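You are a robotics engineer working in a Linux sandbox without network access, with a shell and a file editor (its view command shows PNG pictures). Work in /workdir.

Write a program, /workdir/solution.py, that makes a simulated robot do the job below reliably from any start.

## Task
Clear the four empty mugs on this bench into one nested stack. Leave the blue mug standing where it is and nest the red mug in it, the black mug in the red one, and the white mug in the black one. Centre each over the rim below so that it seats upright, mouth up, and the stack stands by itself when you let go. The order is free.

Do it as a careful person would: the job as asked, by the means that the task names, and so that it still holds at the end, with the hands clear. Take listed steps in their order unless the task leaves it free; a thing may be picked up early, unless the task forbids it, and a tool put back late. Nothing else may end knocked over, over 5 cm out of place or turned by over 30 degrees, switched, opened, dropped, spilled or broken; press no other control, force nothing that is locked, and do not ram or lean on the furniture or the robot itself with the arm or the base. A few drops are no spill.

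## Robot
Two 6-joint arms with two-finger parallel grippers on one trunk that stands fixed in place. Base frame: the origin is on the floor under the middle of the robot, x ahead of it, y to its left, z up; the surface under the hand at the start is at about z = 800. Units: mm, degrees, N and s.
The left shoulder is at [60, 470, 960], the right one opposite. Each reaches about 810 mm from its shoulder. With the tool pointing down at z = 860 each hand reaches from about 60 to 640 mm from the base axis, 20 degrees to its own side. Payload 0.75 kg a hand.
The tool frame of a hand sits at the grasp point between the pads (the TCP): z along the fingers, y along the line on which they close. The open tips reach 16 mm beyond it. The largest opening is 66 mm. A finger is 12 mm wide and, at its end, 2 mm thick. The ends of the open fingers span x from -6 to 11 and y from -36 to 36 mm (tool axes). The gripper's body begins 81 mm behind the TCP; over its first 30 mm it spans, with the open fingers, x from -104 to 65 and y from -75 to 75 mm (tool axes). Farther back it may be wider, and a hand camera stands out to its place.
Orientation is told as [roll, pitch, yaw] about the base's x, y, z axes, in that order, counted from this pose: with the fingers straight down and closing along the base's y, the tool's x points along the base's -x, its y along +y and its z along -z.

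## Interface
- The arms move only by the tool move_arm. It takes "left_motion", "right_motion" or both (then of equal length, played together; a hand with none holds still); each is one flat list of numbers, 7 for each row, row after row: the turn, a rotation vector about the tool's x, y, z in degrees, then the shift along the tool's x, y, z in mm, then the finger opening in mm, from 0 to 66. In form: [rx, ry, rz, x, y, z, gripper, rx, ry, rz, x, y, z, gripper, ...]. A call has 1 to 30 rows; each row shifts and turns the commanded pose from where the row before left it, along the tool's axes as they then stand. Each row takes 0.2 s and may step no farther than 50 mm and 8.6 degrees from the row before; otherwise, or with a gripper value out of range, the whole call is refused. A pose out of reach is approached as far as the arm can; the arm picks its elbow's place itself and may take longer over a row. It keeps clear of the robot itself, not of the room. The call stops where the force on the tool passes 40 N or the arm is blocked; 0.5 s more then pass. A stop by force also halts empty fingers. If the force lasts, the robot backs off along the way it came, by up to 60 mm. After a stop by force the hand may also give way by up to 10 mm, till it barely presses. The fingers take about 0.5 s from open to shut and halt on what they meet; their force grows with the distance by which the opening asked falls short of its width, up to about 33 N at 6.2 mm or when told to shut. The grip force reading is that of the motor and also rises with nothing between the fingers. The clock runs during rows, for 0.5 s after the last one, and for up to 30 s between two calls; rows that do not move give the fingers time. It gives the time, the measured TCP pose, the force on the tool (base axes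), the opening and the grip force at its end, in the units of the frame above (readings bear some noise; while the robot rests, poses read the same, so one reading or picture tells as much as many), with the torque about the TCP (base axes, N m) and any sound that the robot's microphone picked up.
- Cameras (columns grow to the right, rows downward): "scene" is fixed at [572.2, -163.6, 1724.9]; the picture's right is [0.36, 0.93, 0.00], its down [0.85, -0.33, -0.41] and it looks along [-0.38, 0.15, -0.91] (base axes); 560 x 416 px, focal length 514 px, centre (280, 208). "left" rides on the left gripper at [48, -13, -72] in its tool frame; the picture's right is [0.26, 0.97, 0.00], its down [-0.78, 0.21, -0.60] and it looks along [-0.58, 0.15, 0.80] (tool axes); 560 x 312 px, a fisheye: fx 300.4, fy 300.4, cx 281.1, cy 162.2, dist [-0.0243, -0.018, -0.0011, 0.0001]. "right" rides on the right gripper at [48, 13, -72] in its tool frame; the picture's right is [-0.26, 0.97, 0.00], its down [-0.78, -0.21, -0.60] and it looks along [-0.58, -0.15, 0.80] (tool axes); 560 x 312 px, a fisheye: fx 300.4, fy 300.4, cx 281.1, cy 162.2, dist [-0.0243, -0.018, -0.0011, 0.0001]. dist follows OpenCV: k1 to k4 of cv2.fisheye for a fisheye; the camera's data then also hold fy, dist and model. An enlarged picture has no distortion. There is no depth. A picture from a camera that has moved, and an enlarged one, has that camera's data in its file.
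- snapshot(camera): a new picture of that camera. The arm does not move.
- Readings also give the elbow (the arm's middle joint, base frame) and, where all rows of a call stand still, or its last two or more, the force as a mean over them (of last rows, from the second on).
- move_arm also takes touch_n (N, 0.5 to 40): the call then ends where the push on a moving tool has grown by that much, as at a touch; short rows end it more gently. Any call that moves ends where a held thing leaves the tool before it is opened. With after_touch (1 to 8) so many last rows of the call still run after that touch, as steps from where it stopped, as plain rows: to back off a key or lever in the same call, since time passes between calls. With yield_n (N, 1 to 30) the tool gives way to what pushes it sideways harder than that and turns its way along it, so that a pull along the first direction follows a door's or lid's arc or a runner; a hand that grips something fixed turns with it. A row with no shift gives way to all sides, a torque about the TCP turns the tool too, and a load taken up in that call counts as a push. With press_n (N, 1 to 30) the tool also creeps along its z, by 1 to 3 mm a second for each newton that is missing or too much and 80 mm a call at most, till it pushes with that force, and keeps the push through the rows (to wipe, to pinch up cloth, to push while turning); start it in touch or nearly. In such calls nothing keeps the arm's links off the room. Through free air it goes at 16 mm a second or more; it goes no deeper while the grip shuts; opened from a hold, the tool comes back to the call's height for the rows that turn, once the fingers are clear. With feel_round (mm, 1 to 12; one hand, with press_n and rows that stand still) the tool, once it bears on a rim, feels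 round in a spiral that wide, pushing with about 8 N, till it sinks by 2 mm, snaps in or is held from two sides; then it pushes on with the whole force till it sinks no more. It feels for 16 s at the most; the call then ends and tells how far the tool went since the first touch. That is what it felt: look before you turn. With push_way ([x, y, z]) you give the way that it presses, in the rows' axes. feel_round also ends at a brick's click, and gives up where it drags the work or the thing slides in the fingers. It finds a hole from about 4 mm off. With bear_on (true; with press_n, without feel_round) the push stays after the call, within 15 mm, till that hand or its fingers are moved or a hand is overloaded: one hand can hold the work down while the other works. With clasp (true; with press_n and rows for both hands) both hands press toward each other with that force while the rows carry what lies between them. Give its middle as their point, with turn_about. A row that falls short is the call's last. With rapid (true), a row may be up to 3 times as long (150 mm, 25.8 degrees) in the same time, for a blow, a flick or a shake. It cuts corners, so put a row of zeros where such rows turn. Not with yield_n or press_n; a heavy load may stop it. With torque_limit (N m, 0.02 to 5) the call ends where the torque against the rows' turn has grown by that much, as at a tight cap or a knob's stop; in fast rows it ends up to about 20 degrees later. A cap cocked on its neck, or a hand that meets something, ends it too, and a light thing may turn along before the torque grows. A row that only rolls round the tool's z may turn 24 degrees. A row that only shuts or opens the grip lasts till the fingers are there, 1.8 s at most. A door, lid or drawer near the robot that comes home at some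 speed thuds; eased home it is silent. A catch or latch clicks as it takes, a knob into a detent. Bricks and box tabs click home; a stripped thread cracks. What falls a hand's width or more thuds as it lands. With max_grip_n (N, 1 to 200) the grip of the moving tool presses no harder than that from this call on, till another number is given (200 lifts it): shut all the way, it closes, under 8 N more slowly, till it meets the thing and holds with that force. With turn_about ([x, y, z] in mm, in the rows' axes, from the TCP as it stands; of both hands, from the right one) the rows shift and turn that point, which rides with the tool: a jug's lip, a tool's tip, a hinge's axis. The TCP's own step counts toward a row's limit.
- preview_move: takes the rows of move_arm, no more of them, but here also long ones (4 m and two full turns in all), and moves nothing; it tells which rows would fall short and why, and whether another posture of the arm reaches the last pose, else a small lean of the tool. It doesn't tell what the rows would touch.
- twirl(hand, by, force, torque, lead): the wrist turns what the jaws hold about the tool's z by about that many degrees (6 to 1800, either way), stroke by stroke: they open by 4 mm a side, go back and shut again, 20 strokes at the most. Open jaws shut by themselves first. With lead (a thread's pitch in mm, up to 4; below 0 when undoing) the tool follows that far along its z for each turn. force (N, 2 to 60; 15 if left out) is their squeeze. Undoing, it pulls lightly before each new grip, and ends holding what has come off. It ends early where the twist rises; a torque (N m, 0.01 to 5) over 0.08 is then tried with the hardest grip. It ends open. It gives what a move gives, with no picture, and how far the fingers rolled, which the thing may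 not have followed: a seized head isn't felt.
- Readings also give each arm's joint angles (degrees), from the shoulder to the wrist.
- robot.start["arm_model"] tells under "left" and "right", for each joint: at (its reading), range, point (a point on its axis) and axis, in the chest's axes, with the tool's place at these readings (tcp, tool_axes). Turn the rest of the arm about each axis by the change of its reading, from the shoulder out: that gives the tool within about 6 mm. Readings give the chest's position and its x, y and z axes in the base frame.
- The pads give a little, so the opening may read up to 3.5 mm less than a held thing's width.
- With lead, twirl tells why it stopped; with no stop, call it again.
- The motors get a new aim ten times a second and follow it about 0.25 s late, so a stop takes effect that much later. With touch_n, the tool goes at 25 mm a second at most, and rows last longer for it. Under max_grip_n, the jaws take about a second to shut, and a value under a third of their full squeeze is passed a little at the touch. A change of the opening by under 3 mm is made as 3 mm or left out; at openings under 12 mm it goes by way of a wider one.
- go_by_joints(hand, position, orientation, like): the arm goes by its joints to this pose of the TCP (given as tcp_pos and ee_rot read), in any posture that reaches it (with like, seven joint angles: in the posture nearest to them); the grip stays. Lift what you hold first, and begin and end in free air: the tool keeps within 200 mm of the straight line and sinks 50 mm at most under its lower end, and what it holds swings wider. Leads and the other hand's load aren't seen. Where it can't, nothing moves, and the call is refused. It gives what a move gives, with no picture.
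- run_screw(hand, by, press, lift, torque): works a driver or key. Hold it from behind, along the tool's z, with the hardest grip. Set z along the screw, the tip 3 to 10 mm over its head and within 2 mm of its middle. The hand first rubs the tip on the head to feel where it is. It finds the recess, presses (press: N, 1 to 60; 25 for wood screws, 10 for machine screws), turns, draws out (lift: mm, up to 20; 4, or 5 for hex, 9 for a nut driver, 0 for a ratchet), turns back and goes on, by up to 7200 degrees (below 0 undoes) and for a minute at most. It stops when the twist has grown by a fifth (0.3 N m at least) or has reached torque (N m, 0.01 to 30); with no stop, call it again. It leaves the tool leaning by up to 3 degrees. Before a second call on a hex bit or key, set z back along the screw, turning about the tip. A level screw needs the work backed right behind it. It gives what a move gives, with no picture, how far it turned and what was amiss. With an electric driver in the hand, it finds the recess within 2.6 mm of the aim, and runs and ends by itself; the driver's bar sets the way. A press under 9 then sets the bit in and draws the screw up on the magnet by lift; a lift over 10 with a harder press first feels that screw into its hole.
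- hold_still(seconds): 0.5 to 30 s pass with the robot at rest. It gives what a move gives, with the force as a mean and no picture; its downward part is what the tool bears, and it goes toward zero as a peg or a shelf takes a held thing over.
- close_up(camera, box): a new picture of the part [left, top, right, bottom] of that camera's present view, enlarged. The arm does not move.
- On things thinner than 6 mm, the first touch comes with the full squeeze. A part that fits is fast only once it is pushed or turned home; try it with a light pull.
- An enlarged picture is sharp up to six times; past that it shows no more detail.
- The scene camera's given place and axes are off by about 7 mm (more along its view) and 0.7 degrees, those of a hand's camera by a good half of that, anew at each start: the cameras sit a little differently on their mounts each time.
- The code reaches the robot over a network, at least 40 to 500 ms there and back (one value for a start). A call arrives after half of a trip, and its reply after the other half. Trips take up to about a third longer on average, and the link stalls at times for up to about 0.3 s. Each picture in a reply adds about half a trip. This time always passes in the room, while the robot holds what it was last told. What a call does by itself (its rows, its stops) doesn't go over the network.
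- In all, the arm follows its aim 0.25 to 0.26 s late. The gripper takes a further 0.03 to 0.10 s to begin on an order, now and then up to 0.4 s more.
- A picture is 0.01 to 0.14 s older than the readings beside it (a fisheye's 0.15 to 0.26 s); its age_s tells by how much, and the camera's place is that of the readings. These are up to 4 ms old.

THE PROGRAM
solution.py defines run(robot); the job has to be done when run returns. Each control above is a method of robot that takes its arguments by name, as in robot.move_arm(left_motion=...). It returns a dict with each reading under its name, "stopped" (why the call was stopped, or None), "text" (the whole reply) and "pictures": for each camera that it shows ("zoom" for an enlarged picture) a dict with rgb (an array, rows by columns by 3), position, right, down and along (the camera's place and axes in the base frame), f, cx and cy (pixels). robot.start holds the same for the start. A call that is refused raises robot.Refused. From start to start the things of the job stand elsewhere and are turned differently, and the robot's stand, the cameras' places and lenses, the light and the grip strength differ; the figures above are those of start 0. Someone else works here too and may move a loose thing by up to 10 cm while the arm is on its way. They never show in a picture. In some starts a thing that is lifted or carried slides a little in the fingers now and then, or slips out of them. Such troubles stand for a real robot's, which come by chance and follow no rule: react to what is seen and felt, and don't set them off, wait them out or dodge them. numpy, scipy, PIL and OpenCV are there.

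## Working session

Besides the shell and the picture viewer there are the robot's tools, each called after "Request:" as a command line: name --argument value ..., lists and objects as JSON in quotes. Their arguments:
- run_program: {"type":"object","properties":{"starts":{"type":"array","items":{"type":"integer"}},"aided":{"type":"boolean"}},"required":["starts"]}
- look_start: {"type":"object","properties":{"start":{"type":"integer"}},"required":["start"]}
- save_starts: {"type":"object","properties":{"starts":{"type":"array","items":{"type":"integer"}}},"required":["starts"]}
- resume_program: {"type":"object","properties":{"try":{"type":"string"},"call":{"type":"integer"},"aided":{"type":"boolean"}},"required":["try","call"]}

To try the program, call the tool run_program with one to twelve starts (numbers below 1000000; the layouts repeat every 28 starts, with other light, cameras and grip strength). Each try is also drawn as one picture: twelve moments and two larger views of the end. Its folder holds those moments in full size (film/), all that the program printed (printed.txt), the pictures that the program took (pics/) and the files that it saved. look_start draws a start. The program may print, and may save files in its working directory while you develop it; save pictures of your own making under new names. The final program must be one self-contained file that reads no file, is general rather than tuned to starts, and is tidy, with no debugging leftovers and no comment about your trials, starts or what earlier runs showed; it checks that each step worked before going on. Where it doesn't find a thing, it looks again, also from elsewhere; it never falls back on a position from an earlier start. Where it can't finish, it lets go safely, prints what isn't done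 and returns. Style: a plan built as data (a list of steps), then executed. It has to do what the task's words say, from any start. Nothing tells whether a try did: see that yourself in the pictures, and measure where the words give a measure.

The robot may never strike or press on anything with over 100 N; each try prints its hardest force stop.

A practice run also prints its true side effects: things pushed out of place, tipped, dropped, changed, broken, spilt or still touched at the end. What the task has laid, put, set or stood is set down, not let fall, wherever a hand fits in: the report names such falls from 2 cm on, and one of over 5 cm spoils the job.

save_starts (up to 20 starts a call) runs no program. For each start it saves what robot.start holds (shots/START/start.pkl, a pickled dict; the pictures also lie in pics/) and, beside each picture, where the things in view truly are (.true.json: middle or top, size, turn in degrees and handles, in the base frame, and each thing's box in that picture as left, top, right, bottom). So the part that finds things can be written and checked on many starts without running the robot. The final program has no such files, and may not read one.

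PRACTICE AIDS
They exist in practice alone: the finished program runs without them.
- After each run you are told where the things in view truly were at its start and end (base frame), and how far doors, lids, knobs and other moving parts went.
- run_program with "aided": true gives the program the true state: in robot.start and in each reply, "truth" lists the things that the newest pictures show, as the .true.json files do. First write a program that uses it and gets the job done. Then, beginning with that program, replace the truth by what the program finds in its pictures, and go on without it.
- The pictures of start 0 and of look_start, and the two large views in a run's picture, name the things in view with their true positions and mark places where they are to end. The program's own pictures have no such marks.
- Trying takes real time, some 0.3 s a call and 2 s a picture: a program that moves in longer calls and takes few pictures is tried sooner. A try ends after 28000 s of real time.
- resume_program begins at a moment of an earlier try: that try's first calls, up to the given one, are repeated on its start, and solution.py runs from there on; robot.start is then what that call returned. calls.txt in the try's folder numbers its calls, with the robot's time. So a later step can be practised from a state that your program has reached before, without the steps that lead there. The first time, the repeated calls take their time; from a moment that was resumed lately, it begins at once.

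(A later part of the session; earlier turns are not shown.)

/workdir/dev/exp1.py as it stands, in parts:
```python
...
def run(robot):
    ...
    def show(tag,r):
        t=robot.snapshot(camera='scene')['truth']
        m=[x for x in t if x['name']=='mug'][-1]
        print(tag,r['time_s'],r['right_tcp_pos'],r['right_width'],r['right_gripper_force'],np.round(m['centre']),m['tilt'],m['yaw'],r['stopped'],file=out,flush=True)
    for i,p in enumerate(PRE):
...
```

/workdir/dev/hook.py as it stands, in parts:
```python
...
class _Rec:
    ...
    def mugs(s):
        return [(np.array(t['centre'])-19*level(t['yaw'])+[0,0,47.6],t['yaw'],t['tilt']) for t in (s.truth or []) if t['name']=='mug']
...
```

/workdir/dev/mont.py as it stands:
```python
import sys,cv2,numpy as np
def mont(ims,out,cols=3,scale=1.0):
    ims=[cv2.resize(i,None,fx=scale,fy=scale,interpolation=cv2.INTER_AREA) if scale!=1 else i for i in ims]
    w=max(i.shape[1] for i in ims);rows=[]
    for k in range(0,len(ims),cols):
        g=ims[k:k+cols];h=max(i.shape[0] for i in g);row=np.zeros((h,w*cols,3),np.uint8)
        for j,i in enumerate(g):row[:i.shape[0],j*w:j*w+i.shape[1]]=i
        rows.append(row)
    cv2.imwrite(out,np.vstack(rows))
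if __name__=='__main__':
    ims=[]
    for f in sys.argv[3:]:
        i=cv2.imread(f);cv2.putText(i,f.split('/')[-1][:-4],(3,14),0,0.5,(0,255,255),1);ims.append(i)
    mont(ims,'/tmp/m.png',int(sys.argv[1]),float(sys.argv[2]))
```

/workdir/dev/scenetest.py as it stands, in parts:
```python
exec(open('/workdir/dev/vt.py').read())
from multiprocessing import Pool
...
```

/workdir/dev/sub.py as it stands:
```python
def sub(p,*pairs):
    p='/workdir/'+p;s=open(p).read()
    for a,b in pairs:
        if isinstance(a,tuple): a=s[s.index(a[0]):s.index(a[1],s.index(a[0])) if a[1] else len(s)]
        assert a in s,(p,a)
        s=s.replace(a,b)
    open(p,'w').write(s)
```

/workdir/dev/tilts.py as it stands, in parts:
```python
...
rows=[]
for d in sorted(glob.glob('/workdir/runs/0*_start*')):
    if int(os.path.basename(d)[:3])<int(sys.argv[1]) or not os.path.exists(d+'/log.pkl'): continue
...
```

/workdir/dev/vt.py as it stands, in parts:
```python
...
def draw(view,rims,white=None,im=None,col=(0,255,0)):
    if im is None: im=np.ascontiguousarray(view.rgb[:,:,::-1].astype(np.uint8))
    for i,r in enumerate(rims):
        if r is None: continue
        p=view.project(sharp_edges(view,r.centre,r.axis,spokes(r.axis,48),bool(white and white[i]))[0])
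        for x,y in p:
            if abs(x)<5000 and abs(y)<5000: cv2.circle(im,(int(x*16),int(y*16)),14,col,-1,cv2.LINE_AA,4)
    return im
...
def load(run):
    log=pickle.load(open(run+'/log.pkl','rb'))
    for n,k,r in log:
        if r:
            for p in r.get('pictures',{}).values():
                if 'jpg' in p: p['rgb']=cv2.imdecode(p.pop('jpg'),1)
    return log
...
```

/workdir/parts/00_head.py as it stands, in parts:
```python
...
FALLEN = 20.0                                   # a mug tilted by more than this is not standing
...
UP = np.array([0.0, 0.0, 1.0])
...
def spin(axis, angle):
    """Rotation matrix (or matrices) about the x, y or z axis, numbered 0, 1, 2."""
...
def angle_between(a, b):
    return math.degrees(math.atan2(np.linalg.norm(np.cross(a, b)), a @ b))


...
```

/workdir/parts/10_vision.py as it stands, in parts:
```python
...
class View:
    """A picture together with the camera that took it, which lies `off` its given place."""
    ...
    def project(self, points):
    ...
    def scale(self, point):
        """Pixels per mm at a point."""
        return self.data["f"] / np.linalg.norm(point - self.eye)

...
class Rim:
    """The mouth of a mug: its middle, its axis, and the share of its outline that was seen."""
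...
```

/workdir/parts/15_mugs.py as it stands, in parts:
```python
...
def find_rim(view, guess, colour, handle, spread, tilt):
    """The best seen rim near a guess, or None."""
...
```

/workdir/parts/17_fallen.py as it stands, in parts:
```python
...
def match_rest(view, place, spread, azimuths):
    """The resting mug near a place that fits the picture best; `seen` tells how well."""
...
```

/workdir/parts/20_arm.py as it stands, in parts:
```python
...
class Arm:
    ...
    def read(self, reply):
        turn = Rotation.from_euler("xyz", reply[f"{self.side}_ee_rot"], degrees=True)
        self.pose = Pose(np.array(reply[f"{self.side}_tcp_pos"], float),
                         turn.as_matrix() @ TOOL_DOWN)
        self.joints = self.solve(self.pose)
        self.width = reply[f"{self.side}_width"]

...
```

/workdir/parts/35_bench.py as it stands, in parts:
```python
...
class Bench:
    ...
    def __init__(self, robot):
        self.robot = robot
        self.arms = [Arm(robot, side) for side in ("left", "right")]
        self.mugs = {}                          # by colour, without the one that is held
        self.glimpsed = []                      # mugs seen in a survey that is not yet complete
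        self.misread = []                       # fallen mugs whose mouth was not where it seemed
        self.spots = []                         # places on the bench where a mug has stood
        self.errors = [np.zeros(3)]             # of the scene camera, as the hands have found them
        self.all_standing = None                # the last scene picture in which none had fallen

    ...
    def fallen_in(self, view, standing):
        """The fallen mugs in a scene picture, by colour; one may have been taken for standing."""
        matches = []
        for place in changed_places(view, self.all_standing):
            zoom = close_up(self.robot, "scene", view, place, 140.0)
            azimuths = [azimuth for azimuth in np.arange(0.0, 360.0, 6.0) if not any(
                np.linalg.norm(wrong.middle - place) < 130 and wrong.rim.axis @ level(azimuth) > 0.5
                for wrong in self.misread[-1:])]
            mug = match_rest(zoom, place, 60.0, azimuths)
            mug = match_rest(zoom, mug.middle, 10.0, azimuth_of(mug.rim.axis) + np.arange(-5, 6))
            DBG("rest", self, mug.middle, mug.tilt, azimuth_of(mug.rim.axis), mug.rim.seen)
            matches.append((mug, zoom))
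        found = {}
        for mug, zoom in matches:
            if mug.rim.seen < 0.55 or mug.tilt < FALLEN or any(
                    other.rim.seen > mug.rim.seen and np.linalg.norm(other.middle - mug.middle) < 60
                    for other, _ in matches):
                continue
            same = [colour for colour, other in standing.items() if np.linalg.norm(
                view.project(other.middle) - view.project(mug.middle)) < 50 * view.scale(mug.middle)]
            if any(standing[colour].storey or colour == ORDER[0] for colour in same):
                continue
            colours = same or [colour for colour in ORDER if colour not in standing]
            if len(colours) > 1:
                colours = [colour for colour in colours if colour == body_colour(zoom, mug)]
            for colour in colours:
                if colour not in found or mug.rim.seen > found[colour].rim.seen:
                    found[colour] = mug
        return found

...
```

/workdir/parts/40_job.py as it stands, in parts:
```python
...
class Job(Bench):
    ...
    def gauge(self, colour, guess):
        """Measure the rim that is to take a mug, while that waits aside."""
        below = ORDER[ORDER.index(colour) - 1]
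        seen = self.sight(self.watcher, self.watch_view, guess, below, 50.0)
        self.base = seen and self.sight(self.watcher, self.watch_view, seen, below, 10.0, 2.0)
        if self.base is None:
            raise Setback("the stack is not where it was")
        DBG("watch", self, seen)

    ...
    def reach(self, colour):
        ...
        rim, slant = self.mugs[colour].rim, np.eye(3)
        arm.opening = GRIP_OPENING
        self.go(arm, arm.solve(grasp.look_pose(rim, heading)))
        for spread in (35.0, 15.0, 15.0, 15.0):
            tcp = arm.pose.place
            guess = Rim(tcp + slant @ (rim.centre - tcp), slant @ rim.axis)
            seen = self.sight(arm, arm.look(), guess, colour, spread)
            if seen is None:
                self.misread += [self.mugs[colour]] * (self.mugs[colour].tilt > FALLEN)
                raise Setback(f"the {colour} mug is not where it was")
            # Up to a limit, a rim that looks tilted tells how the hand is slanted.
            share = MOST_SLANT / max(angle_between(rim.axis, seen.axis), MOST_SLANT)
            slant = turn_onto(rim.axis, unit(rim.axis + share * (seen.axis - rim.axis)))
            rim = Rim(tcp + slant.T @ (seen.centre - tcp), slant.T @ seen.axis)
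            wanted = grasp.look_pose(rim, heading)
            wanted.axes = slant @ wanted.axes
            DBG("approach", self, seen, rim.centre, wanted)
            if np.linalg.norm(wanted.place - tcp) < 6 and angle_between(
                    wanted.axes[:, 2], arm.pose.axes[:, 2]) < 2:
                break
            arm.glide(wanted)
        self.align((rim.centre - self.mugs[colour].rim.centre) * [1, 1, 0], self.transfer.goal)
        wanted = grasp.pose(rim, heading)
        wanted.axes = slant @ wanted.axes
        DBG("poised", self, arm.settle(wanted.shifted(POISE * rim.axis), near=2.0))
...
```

View /tmp/m.png

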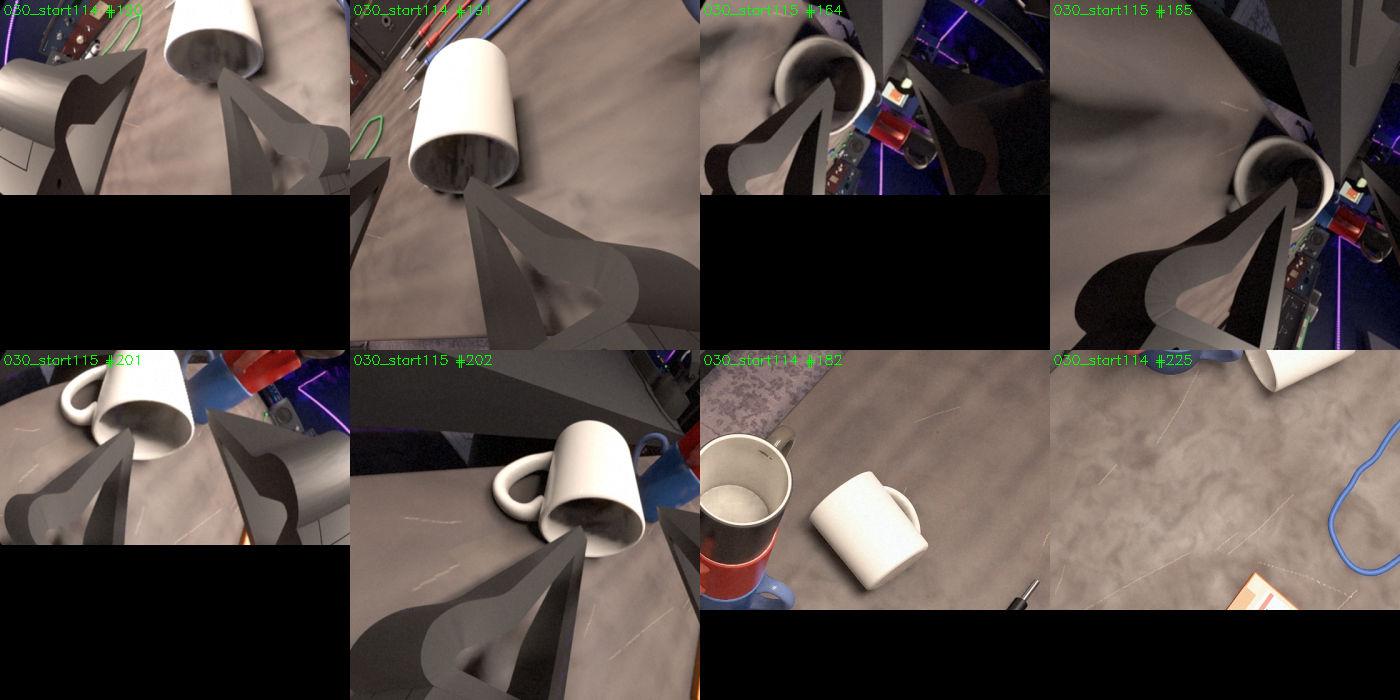

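```bash
cd /workdir; f(){ sed -E 's/ +/ /g; s/\[ /[/g; s/([0-9]\.[0-9]{2})[0-9]+/\1/g; s/SETBACK the .* arm was stopped .stopped in (row [0-9]+).*held thing.*measured one./SLIP \1/'; }; for r in 030_start118 030_start108 028_start2 028_start102; do echo == $r; grep "choose\| shut\|lifted\|held thing" runs/$r/dbg.txt | f | awk '/choose/{c=$4" "$5" "$6} /shut/{s=$(NF-3)} /lifted/{printf "%s shut %s lifted %s %s %s %s\n",c,s,$5,$6,$7,$8} /SLIP/{print "   ",$0}'; done; python - <<'E'
exec(open('/workdir/dev/vt.py').read())
L=load('/workdir/runs/030_start118')
calls=[e for e in L[1:] if not e[0].startswith('note')]
for i,c in enumerate(calls):
    if c[2].get('stopped'): print(i+1,{k:c[2][k] for k in c[2] if 'right' in k and ('width' in k or 'gripper' in k)},calls[i-1][2]['right_gripper_force'],c[2]['text'][-260:].replace('\n','|'));break
print([t for t in L[0][2]['truth'] if t['name']=='mug'][0])
E
```

```text
== 030_start118
right 25.0 -1 shut w4.3 lifted [328.9 51.8 919.1] w4.3
     19 37.1 SLIP row 6 tcp [337.1 -19. 989.6] w0.0 F[-2. -1. -2.]
right 15.0 -1 shut w4.9 lifted [369.5 -23.2 910.4] w4.9
     49 82.0 SLIP row 8 tcp [375.7 -76.8 1015.7] w0.0 F[-1. 0. 0.]
right 15.0 1 shut w5.2 lifted [345.5 -58.9 912.7] w5.2
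right 25.0 -1 shut w6.5 lifted [522.2 -87.6 916.2] w6.3
    125 191.5 SLIP row 7 tcp [535.1 -171.2 1010. ] w0.0 F[0. 1. 1.]
right 15.0 -1 shut w5.2 lifted [551.7 -202.2 917.2] w5.2
right 35.0 -1 shut w5.0 lifted [454.4 -387.7 925.3] w5.0
== 030_start108
left 25.0 1 shut w6.5 lifted [368. 253.9 918.3] w5.3
     18 38.9 SLIP row 5 tcp [366.1 220.7 956.7] w0.0 F[-2. 1. -0.]
left 35.0 1 shut w5.3 lifted [380. 233.1 919.8] w5.3
left 45.0 -1 shut w8.0 lifted [364.6 74.8 918.9] w6.5
right 45.0 -1 shut w8.4 lifted [434.8 -193.8 921.2] w8.4
== 028_start2
left 15.0 1 shut w4.0 lifted [326.3 251.7 911. ]
     18 42.6 SLIP row 6 tcp [306.3 214.3 976.4] w0.0 F[-1. 2. -2.]
left 25.0 1 shut w6.2 lifted [282.7 286.5 914.8] w6.2
right 35.0 -1 shut w6.8 lifted [544.4 -29. 921. ]
right 25.0 -1 shut w5.5 lifted [409.5 -243.3 910.7] w5.4
right 35.0 -1 shut w6.6 lifted [539.9 -69.1 920.6] w3.6
    188 318.4 SLIP row 5 tcp [547.2 -35.1 927.7] w0.0 F[-3. -2. -2.]
right 25.0 -1 shut w6.1 lifted [538.8 -85. 918.2] w6.0
left 45.0 1 shut w7.6 lifted [523.4 -16.2 924. ]
== 028_start102
left 35.0 1 shut w5.7 lifted [301.9 115.4 909.4] w5.7
left 45.0 1 shut w7.8 lifted [526.1 41.2 932.8] w6.5
    130 227.7 SLIP row 5 tcp [484.5 96.4 984.9] w0.0 F[-6. 3. -2.]
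left 45.0 -1 shut w5.1 lifted [488.2 39. 945. ]
right 45.0 -1 shut w8.1 lifted [399.4 -227.1 916.3] w7.3
19 {'right_width': 0.0, 'right_gripper_force': 15.3} 21.1 oints allow a turn about the tool's z of: [160.0, -190.0]|chest position: [-0.1, 0.2, 960.0]|chest axes: [[1.0, 0.0, 0.0], [0.0, 1.0, 0.0], [0.0, 0.0, 1.0]]|stopped in row 6 (right hand): the held thing left the tool; the commanded pose is now the measured one
{'name': 'mug', 'centre': [285.0, 95.0, 847.0], 'size': [116.0, 78.0, 95.0], 'yaw': 127.0, 'tilt': 0, 'foot_top_z': [800.0, 895.0], 'handles': [[253.0, 138.0, 855.0]]}
```

```bash
cd /workdir; cat > /tmp/e.py <<'E'
exec(open('/workdir/dev/sub.py').read())
sub('parts/35_bench.py',
(("            azimuths = [azimuth for","            mug = match_rest(zoom, mug.middle"),"            mug = match_rest(zoom, place, 60.0, np.arange(0.0, 360.0, 6.0))\n"),
("        self.misread = []                       # fallen mugs whose mouth was not where it seemed\n",""))
sub('parts/40_job.py',("                self.misread += [self.mugs[colour]] * (self.mugs[colour].tilt > FALLEN)\n",""))
E
grep -q misread parts/35_bench.py && python /tmp/e.py; grep -c misread parts/*.py | tr '\n' ' '
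cat > dev/lyingdata.py <<'E'
# close-ups taken by reach for fallen mugs, with the guess from the survey
exec(open('/workdir/dev/vt.py').read())
import re,os
D=[]
for d in sorted(glob.glob('/workdir/runs/0*_start*')):
    if int(os.path.basename(d)[:3])<23 or not os.path.exists(d+'/dbg.txt'): continue
    txt=open(d+'/dbg.txt').read()
    if not re.search(r'survey.* t(90|43)',txt): continue
    L=load(d);calls=[e for e in L[1:] if not e[0].startswith('note')];rests=[];cur=None
    for line in txt.split('\n'):
        w=line.replace('[',' ').replace(']',' ').split()
        if len(w)<3: continue
        if w[2]=='rest': rests.append([float(v) for v in w[3:9]])
        if w[2]=='survey':
            m=re.search(r'(\w+) \[\s*(\S+)\s+(\S+)\s+(\S+)\] h(\S+) t(90|43)',line);cur=None
            if m and rests:
                c=np.array([float(m[i]) for i in (2,3,4)])
                ax=[spin(2,r[4])@spin(1,r[3])@UP for r in rests];k=np.argmin([np.linalg.norm(r[:3]+47.5*a-c) for r,a in zip(rests,ax)])
                cur=(m[1],Rim(c,ax[k]),float(m[5]))
            rests=[]
        if cur and (w[2]=='approach' or 'not where it was' in line):
            n=int(w[0]);z=calls[n-1][2].get('pictures',{}).get('zoom')
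            if z: D.append((os.path.basename(d),n,cur[0],z,cur[1].centre,cur[1].axis,cur[2]))
            cur=None
pickle.dump(D,open('/tmp/lying.pkl','wb'));print(len(D))
E
python dev/lyingdata.py
cat > dev/lyingtest.py <<'E'
exec(open('/workdir/dev/vt.py').read())
D=pickle.load(open('/tmp/lying.pkl','rb'));ims=[]
for run,n,c,z,ce,ax,h in D:
    if len(sys.argv)>1 and c not in sys.argv[1:]: continue
    v=View(z);g=Rim(ce,ax);r=find_rim(v,g,c,h,35.,10.)
    print(run[:3],run[9:],n,c,None if r is None else '%.2f d%s a%.1f'%(r.seen,(r.centre-ce).round(),angle_between(r.axis,ax)))
    im=draw(v,[r],[c=='white']);p=v.project(ce).astype(int);R=int(75*v.scale(ce));im=cv2.copyMakeBorder(im,R,R,R,R,0)[p[1]:p[1]+2*R,p[0]:p[0]+2*R]
    ims.append(cv2.resize(im,(280,280),interpolation=cv2.INTER_AREA))
while len(ims)%5: ims.append(ims[0]*0)
cv2.imwrite('/tmp/m.png',np.vstack([np.hstack(ims[i:i+5]) for i in range(0,len(ims),5)]))
E
python dev/lyingtest.py
```

```text
parts/00_head.py:0 parts/10_vision.py:0 parts/15_mugs.py:0 parts/17_fallen.py:0 parts/20_arm.py:0 parts/30_plan.py:0 parts/35_bench.py:0 parts/40_job.py:0 13
024 0 60 red 0.65 d[-1.  8. 13.] a3.4
024 12 34 red 0.67 d[ 2. -2. 10.] a1.9
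026 11 43 red 0.61 d[ 2. 22.  3.] a5.7
026 11 114 red None
026 21 38 red 0.78 d[  1. -11.   3.] a3.2
026 21 116 red 0.61 d[-9. -9.  5.] a2.0
029 108 137 white None
029 108 158 white None
029 108 179 white None
030 114 191 white None
030 115 165 white 0.51 d[18. -0.  1.] a3.0
030 115 202 white 0.60 d[15. -2.  0.] a1.5
030 115 252 white None
```

```bash
cd /workdir && ls parts dev runs | head -100 && wc -l parts/*.py
```

```text
dev:
bench.py
bench2.py
build.sh
creep.py
ctx.sh
dd.sh
drop.py
drophook.py
exp1.py
exp2.py
fails.py
fingers.py
fingers2.py
hook.py
kin_test.py
lg.sh
lyingdata.py
lyingtest.py
mkbench.py
mkbench2.py
mont.py
oval.py
pics.py
plantest.py
probe_base.py
pushdiag.py
pushdiag2.py
pushtest.py
replay.py
scenetest.py
seatdata.py
seatres.py
shape.py
sub.py
t8.py
tilts.py
vt.py

parts:
00_head.py
10_vision.py
15_mugs.py
17_fallen.py
20_arm.py
30_plan.py
35_bench.py
40_job.py

runs:
003_start0
004_start0
005_start0
006_start1
006_start16
006_start24
006_start26
006_start3
006_start5
006_start6
006_start9
007_start0
008_start0
009_start0
010_start0
011_start0
012_start1
012_start2
012_start4
012_start7
013_start10
013_start11
013_start16
013_start2
013_start4
013_start8
014_start10
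014_start15
014_start2
014_start21
014_start27
014_start4
015_start12
015_start13
015_start14
015_start17
015_start18
015_start19
016_start15
016_start16
016_start2
017_start15
018_start15
019_start15
020_start15
021_start15
022_start15
022_start2
022_start20
022_start22
  104 parts/00_head.py
  238 parts/10_vision.py
   88 parts/15_mugs.py
   72 parts/17_fallen.py
  281 parts/20_arm.py
  358 parts/30_plan.py
  172 parts/35_bench.py
  378 parts/40_job.py
 1691 total
```

```bash
cd /workdir && cat parts/00_head.py parts/10_vision.py parts/15_mugs.py
```

```text
"""Nest the red, the black and the white mug on the blue one.

One hand pinches a mug's rim and carries it over the stack.  The camera of the other hand
measures both rims and steers the mug until it is centred, upright and seated.
Lengths are in mm, angles in degrees, places in the base frame.
"""
import itertools
import math
from dataclasses import dataclass, replace

import cv2
import numpy as np
from scipy.ndimage import gaussian_filter1d, map_coordinates, maximum_filter
from scipy.spatial.transform import Rotation

ORDER = ("blue", "red", "black", "white")       # the finished stack, from the bench up

BENCH = 800.0
MUG_HEIGHT = 95.0
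MUG_RADIUS = 40.0
LIP = 2.25                                      # half the wall: radius of the rounded lip
WALL_RADIUS = MUG_RADIUS - LIP
FOOT_RADIUS = 34.5
GLAZE_RADIUS = 38.3                             # where the cream lining meets the colour
OVALITY, LONG_WAY = 0.0062, -55.0               # the mouth is a little longer this way from the handle
# The outer wall and the handle's middle line: distance from the mug's axis, depth below the rim.
FLANK = np.linspace([39.6, 9.0], [38.3, 78.0], 24)
HANDLE_ARCH = np.array([[47, 13], [50, 12.5], [53, 13], [56, 14], [59, 15.5], [62, 18],
                        [65, 21], [68, 25], [70, 30]], float)
HANDLE_LOOP = np.array([[40, 15], *HANDLE_ARCH, [73, 40], [72, 51], [66, 63], [56, 71], [40, 75]])
# How a mug can come to rest: its tilt, the height of its middle, its handle's turn from underneath.
RESTS = ((0.0, 47.5, 0.0), (43.0, 60.0, 0.0), (90.0, 39.0, 65.0), (90.0, 39.0, -65.0))
FALLEN = 20.0                                   # a mug tilted by more than this is not standing
SEAT_DEPTH = 4.5                                # of a nested foot below the rim that holds it
PITCH = MUG_HEIGHT - SEAT_DEPTH
LEVELS = BENCH + MUG_HEIGHT + PITCH * np.arange(len(ORDER))     # of the rims in the stack

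UP = np.array([0.0, 0.0, 1.0])


class Setback(Exception):
    """A step did not work out; the job goes on from a fresh look at the bench."""


# ---------------------------------------------------------------- geometry

def unit(v):
    return v / np.linalg.norm(v, axis=-1, keepdims=True)


def level(azimuth):
    """Horizontal unit vector(s) at an azimuth."""
    a = np.radians(azimuth)
    return np.stack([np.cos(a), np.sin(a), np.zeros_like(a)], axis=-1)


def azimuth_of(v):
    return math.degrees(math.atan2(v[1], v[0]))


def wrap(angle):
    return (angle + 180.0) % 360.0 - 180.0


def spin(axis, angle):
    """Rotation matrix (or matrices) about the x, y or z axis, numbered 0, 1, 2."""
    a = np.radians(angle)
    i, j = (axis + 1) % 3, (axis + 2) % 3
    m = np.zeros(np.shape(a) + (3, 3))
    m[..., axis, axis] = 1.0
    m[..., i, i] = m[..., j, j] = np.cos(a)
    m[..., j, i] = np.sin(a)
    m[..., i, j] = -np.sin(a)
    return m


def angle_between(a, b):
    return math.degrees(math.atan2(np.linalg.norm(np.cross(a, b)), a @ b))


def turn_onto(a, b):
    """The smallest rotation (or rotations) that takes direction a to direction b."""
    normal = np.cross(a, b)
    sine = np.linalg.norm(normal, axis=-1, keepdims=True)
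    turn = normal / (sine + 1e-12) * np.arctan2(sine, np.sum(a * b, axis=-1, keepdims=True))
    return Rotation.from_rotvec(turn.reshape(-1, 3)).as_matrix().reshape(*turn.shape, 3)


def spaced(things, apart, key=lambda place: place):
    """The things in their order, without those that lie too near an earlier one."""
    chosen = []
    for thing in things:
        if all(np.linalg.norm(key(thing) - key(other)) > apart for other in chosen):
            chosen.append(thing)
    return chosen


def spokes(axis, count):
    """Unit vectors evenly spread round an axis."""
    first = unit(np.cross(axis, np.eye(3)[np.argmin(np.abs(axis))]))
    a = np.linspace(0.0, 2 * math.pi, count, endpoint=False)[:, None]
    return np.cos(a) * first + np.sin(a) * np.cross(axis, first)


# ---------------------------------------------------------------- seeing

class View:
    """A picture together with the camera that took it, which lies `off` its given place."""

    def __init__(self, picture, off=0.0):
        self.data, self.off = picture, off
        self.rgb = np.asarray(picture["rgb"], np.float32)
        self.pale = self.rgb.min(axis=2)        # high on cream and white, low on every colour
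        self.eye = np.array(picture["position"], float) + off
        axes = [picture[name] for name in ("right", "down", "along")]
        self.axes = Rotation.from_matrix(axes).as_matrix()

    def project(self, points):
        d = self.data
        local = (np.asarray(points) - self.eye) @ self.axes.T
        if d.get("dist") is None:
            flat = local[..., :2] / np.maximum(local[..., 2:], 1e-6)
        else:
            out = np.maximum(np.linalg.norm(local[..., :2], axis=-1, keepdims=True), 1e-9)
            t = np.arctan2(out, local[..., 2:])
            t = t * (1 + sum(k * t ** (2 * i + 2) for i, k in enumerate(d["dist"])))
            flat = local[..., :2] * t / out
        return flat * [d["f"], d.get("fy", d["f"])] + [d["cx"] - 0.5, d["cy"] - 0.5]

    def scale(self, point):
        """Pixels per mm at a point."""
        return self.data["f"] / np.linalg.norm(point - self.eye)

    def shows(self, pixels):
        height, width = self.pale.shape
        return np.all((pixels > 1) & (pixels < [width - 2, height - 2]), axis=-1)

    @staticmethod
    def sample(image, pixels):
        if image.ndim == 3:
            return np.stack([View.sample(image[..., c], pixels) for c in range(image.shape[2])],
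                            axis=-1)
        return map_coordinates(image, [pixels[..., 1], pixels[..., 0]], order=1, mode="nearest")


@dataclass
class Rim:
    """The mouth of a mug: its middle, its axis, and the share of its outline that was seen."""
    centre: np.ndarray
    axis: np.ndarray
    seen: float = 0.0

    @property
    def foot(self):
        return self.centre - MUG_HEIGHT * self.axis


@dataclass
class Mug:
    """A mug's rim, and the azimuth that its handle has when the mug is stood upright."""
    rim: Rim
    handle: float

    @classmethod
    def resting(cls, place, azimuth, rest):
        """A mug with its middle over a place, tipped toward an azimuth in one of the RESTS."""
        tilt, height, roll = rest
        axis = spin(2, azimuth) @ spin(1, tilt) @ UP
        middle = np.array([*place[:2], BENCH + height])
        return cls(Rim(middle + MUG_HEIGHT / 2 * axis, axis), azimuth + roll)

    @property
    def middle(self):
        return (self.rim.centre + self.rim.foot) / 2

    @property
    def tilt(self):
        return angle_between(self.rim.axis, UP)

    @property
    def storey(self):
        """0 on the bench, 1 in a mug on the bench, and so on."""
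        return int(np.argmin(np.abs(LEVELS - self.rim.centre[2])))

    def on_handle(self, points):
        """Points in the handle's plane, given as distance from the axis and depth."""
        out = turn_onto(UP, self.rim.axis) @ level(self.handle)
        return self.rim.centre + np.asarray(points) @ [out, -self.rim.axis]

    def handle_balls(self):
        return np.array([[*point, 20.0] for point in self.on_handle([(57, 28), (57, 55)])])

    def balls(self):
        """Balls (x, y, z, radius) that cover it; the first two lie on its axis, the upper first."""
        ends = [[*(self.rim.centre + 28 * spoke - depth * self.rim.axis), 12.0]
                for depth in (8, 83) for spoke in spokes(self.rim.axis, 6)]
        body = [[*point, MUG_RADIUS] for point in self.on_handle([(0, 30), (0, 55)])]
        return np.vstack([body, ends, self.handle_balls()])

    def distance(self, other):
        """How far its two ends lie from those of another mug, taken together."""
        return (np.linalg.norm(self.rim.centre - other.rim.centre)
                + np.linalg.norm(self.rim.foot - other.rim.foot))

    def pushed(self, pivot, angle, slide=0.0):
        turn = spin(2, angle)
        return Mug(Rim(pivot + turn @ (self.rim.centre - pivot) + slide, turn @ self.rim.axis),
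                   self.handle + angle)


def sharp_edges(view, centre, axis, radial, white, handle=None):
    """Points on a mug's edges, the way in which the picture pales at each, and which are sharp.

    A coloured mug shows the border of its lining.  A white one has no such border, so the
    outlines of the rounded lip serve, the outer one behind and the inner one in front, and
    after these points come those on the outline of its body.
    """
    if handle is not None:
        long, short = level(handle + LONG_WAY + np.array([0, 90])) @ turn_onto(UP, axis).T
        radial = radial + OVALITY * radial @ (np.outer(long, long) - np.outer(short, short))
    ring = centre + (WALL_RADIUS * radial - LIP * axis if white else GLAZE_RADIUS * radial)
    sight = unit(view.eye - ring)
    rise, facing = sight @ axis, np.sum(sight * radial, axis=1)
    outward = unit(rise[:, None] * radial - facing[:, None] * axis)
    if not white:
        return ring, -outward, np.full(len(ring), True)
    across = np.cross(axis, view.eye - centre)
    cosine = min(MUG_RADIUS / np.linalg.norm(across), 1.0)
    flanks = np.array([cosine * unit(np.cross(across, axis))
                       + sign * math.sqrt(1 - cosine ** 2) * unit(across) for sign in (1, -1)])
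    body = centre + FLANK[:, :1] * flanks[:, None] - FLANK[:, 1:] * axis
    return (np.vstack([ring + LIP * outward, ring - LIP * outward, *body]),
            np.vstack([-outward, outward, -flanks.repeat(len(FLANK), axis=0)]),
            np.hstack([facing < 0.4 * rise, facing > -0.3 * rise, np.full(2 * len(FLANK), True)]))


def inward_normals(pixels):
    """Normals of a closed outline in the picture, pointing to its inside."""
    along = np.roll(pixels, -1, axis=0) - np.roll(pixels, 1, axis=0)
    normals = unit(np.stack([-along[:, 1], along[:, 0]], axis=1))
    return normals * np.sign(np.sum(normals * (pixels.mean(axis=0) - pixels)))


def fit_rim(view, guess, white, handle=None, reach=3.0, tilt_doubt=10.0):
    """Pull a rim onto the edges in the picture that lie within `reach` of its outline."""
    scale = view.scale(guess.centre)
    blur = max(0.8, 0.2 * scale)
    doubt = np.array([40.0] * 3 + [math.radians(tilt_doubt)] * 2)
    swing = spokes(guess.axis, 4)[:2]
    start_radial = spokes(guess.axis, 144)
    state = np.zeros(5)

    def placed(s):
        turn = Rotation.from_rotvec(s[3:] @ swing)
        return guess.centre + s[:3], turn.apply(guess.axis), turn.apply(start_radial)

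    def outline(s):
        return view.project(sharp_edges(view, *placed(s), white, handle)[0])

    for width in np.maximum(np.geomspace(reach, 0.45, 6) * scale, 1.0):
        points, paling, sharp = sharp_edges(view, *placed(state), white, handle)
        pixels = view.project(points)
        normals = unit(view.project(points + 0.1 * paling) - pixels)
        steps = np.arange(-2 * width - 3, 2 * width + 3.01, 0.5)
        across = pixels[:, None] + steps[None, :, None] * normals[:, None]
        sideways = 0.4 * scale * normals[:, None, ::-1] * [1, -1]
        profile = sum(view.sample(view.pale, across + k * sideways) for k in (-1, 0, 1)) / 3
        slope = 2 * gaussian_filter1d(profile, 2 * blur, axis=1, order=1)
        before, here, after = slope[:, :-2], slope[:, 1:-1], slope[:, 2:]
        peaks = np.where((here >= before) & (here > after), np.maximum(here, 0), 0)
        best = np.argmax(peaks * np.exp(-0.5 * (steps[1:-1] / width) ** 2), axis=1)
        at = np.arange(len(best)), best
        bend = np.minimum(before[at] - 2 * here[at] + after[at], -1e-6)
        offset = steps[1:-1][best] + 0.25 * (before[at] - after[at]) / bend
        strength = np.clip((peaks[at] * blur - 2.0) / 6.0, 0, 4) * (sharp & view.shows(pixels))

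        deltas = np.diag([0.1] * 3 + [0.002] * 2)
        jacobian = np.stack([np.sum((outline(state + d) - pixels) * normals, axis=1) / d.sum()
                             for d in deltas], axis=1)
        jacobian[np.abs(jacobian * deltas.diagonal()).max(axis=1) > 0.3 * scale] = 0
        change = np.zeros(5)
        for limit in np.geomspace(2.0, 0.8, 6) * width:
            miss = offset - jacobian @ change
            weight = strength * np.maximum(1 - (miss / limit) ** 2, 0) ** 2
            weighted = jacobian.T * weight / (0.3 * scale) ** 2
            change = np.linalg.solve(weighted @ jacobian + np.diag(doubt ** -2),
                                     weighted @ offset - state / doubt ** 2)
        state = state + change
        centre, axis, _ = placed(state)
        sight = unit(view.eye - centre)
        mirrored = 2 * (axis @ sight) * sight - axis    # a ring tilted this way looks much the same
        if mirrored @ guess.axis > axis @ guess.axis:
            state[3:] = swing @ Rotation.from_matrix(turn_onto(guess.axis, mirrored)).as_rotvec()
    on_line = (np.abs(offset - jacobian @ change) < max(0.3 * scale, 0.6)) & (strength > 0.3)
    rings = on_line[:len(start_radial) * (1 + white)].reshape(-1, len(start_radial))
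    edge_on = axis @ sight < 0.15               # such a ring fits any straight edge
    return Rim(*placed(state)[:2], 0.0 if edge_on else float(rings.any(axis=0).mean()))


def rim_guesses(view, guess, spread, tilt, count=4):
    """The likeliest places of a pale ring within `spread` and `tilt` of a guess."""
    cell = 1.5
    shrink = 1 / max(cell * view.scale(guess.centre), 1.0)
    small = cv2.resize(np.sqrt(view.pale), None, fx=shrink, fy=shrink,
                       interpolation=cv2.INTER_AREA)
    small = cv2.GaussianBlur(small, (0, 0), 0.8)
    slope = np.stack(np.gradient(small)[::-1], axis=-1)
    slope /= np.linalg.norm(slope, axis=-1, keepdims=True) + 0.5
    sight = guess.centre - view.eye
    sides = spokes(unit(sight), 4)[:2]
    to_pixels = (view.project(guess.centre + sides) - view.project(guess.centre)) * shrink
    span = int(spread * np.abs(to_pixels).max()) + 1
    pad = span + 1
    slope = np.pad(slope, ((2 * pad, 2 * pad), (2 * pad, 2 * pad), (0, 0)))
    swing = spokes(guess.axis, 4)[:2]
    tilts = np.radians(np.linspace(-tilt, tilt, 2 * math.ceil(tilt / 5) + 1))
    stretch = min(spread / np.linalg.norm(sight), 0.2)
    depths = np.linspace(-stretch, stretch, 2 * math.ceil(stretch / 0.05) + 1)

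    shapes, scores = [], []
    for depth, a, b in itertools.product(depths, tilts, tilts):
        centre = guess.centre + depth * sight
        axis = unit(guess.axis + a * swing[0] + b * swing[1])
        pixels = view.project(centre + (GLAZE_RADIUS + 0.5) * spokes(axis, 40))
        normals = inward_normals(pixels)
        cells = np.round((pixels + 0.5) * shrink - 0.5).astype(int)
        cells = np.clip(cells, -pad, np.array(small.shape[::-1]) + pad - 1) + 2 * pad
        score = sum(slope[y - span:y + span + 1, x - span:x + span + 1] @ n
                    for (x, y), n in zip(cells, normals))
        shapes.append((centre, axis))
        scores.append(score)
    scores = np.array(scores)
    best = scores.max(axis=0)
    rows, columns = np.nonzero(best == maximum_filter(best, 5))
    guesses = []
    for k in np.argsort(-best[rows, columns])[:count]:
        centre, axis = shapes[np.argmax(scores[:, rows[k], columns[k]])]
        shift = np.linalg.solve(to_pixels.T, [columns[k] - span, rows[k] - span]) @ sides
        guesses.append(Rim(centre + shift, axis))
    return guesses


def colour_of(view, rim):
    """The colour of the glaze round a rim, judged against the pale lining beside it."""
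    rim = fit_rim(view, rim, white=False, tilt_doubt=1.0)
    radial = spokes(rim.axis, 72)
    facing = radial @ unit(view.eye - rim.centre)

    def ring(offset, where):
        pixels = view.project(rim.centre + (GLAZE_RADIUS + offset) * radial[where])
        return np.median(view.sample(view.rgb, pixels), axis=0) + 1.0

    flanks = np.abs(facing) < 0.3
    lining = ring(-1.4, flanks)
    red, green, blue = ring(1.0, facing > -0.1) / lining
    if red > 1.7 * green:
        return "red"
    if blue > 1.4 * red:
        return "blue"
    if facing.max() > 0.6:
        wall = rim.centre + GLAZE_RADIUS * radial[facing > 0.6 * facing.max()] - 30 * rim.axis
        shade = np.median(view.sample(view.pale, view.project(wall))) / lining.min()
        return "white" if shade > 0.1 else "black"
    hollow = ring(-6.5, flanks).min()
    broad_lip = ring(-3.3, flanks).min() - hollow > 0.4 * (lining.min() - hollow)
    return "white" if broad_lip else "black"


def find_rim(view, guess, colour, handle, spread, tilt):
    """The best seen rim near a guess, or None."""
    if view is None:
        return None
    starts = [guess, *rim_guesses(view, guess, spread, tilt)]
    rims = [fit_rim(view, start, colour == "white", handle) for start in starts]
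    rims = [rim for rim in rims if rim.seen >= 0.5
            and np.linalg.norm(rim.centre - guess.centre) < 1.5 * spread + 10
            and angle_between(rim.axis, guess.axis) < tilt + 20]
    return max(rims, key=lambda rim: rim.seen, default=None)


def handle_azimuth(view, rim):
    """The direction in which both edges of the handle's arch show, seen from above."""
    turns = np.arange(0.0, 360.0, 2.0)
    tipped = turn_onto(UP, rim.axis)
    out, aside = (level(turns + by)[:, None] @ tipped.T for by in (0, 90))
    arch = rim.centre + HANDLE_ARCH[:, :1] * out - HANDLE_ARCH[:, 1:] * rim.axis
    along = unit(np.gradient(arch, axis=1))
    across = unit(np.cross(along, view.eye - arch))
    sideways = np.sum(across * aside, axis=-1, keepdims=True)
    half_width = np.sqrt(4.5 ** 2 + (7.0 ** 2 - 4.5 ** 2) * sideways ** 2)
    shade = np.log(cv2.GaussianBlur(view.rgb, (0, 0), 0.8) + 15)

    def edge(sign):
        offsets = np.arange(-2.4, 2.5, 0.6)[:, None, None, None]
        strip = view.sample(shade, view.project(arch + sign * (half_width + offsets) * across))
        step = np.linalg.norm(strip[2:] - strip[:-2], axis=-1).max(axis=0)
        return (step / (step + 0.25)).mean(axis=1)

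    return float(turns[np.argmax(gaussian_filter1d(edge(1) * edge(-1), 1.0, mode="wrap"))])


def bench_grid(height, cell):
    """Points in rows and columns over the part of the bench where a mug may be."""
    xs, ys = np.meshgrid(np.arange(170, 700, cell), np.arange(-560, 560, cell), indexing="ij")
    return np.dstack([xs, ys, np.full_like(xs, height)])


def level_rims(view, heights):
    """Level pale rings at about these heights over the bench, the best seen first."""
    cell = 2.0
    around = np.stack(np.meshgrid(*[np.arange(-23, 24) * cell] * 2, indexing="ij"), axis=-1)
    radius = np.linalg.norm(around, axis=-1, keepdims=True) + 1e-6
    kernel = -around / radius * np.exp(-0.5 * ((radius - GLAZE_RADIUS - 1) / 1.2) ** 2)
    kernel /= np.linalg.norm(kernel, axis=-1).sum()
    found = []
    for height in heights:
        grid = bench_grid(height, cell)
        pixels = view.project(grid)
        plan = cv2.GaussianBlur(np.sqrt(view.sample(view.pale, pixels)), (0, 0), 0.6)
        slope = np.stack(np.gradient(plan), axis=-1) * view.shows(pixels)[..., None]
        slope /= np.linalg.norm(slope, axis=-1, keepdims=True) + 0.4
        score = sum(cv2.filter2D(slope[..., k], -1, kernel[..., k]) for k in (0, 1))
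        for i, j in zip(*np.nonzero((score == maximum_filter(score, 15)) & (score > 0.17))):
            found.append((score[i, j], grid[i, j]))
    fits = [fit_rim(view, Rim(place, UP), white=False, tilt_doubt=3.0)
            for _, place in sorted(found, key=lambda f: -f[0])[:8 * len(heights)]]
    fits = sorted((rim for rim in fits if rim.seen > 0.5), key=lambda rim: -rim.seen)
    return spaced(fits, 60.0, key=lambda rim: rim.centre * [1.7, 1.7, 1.0])
```

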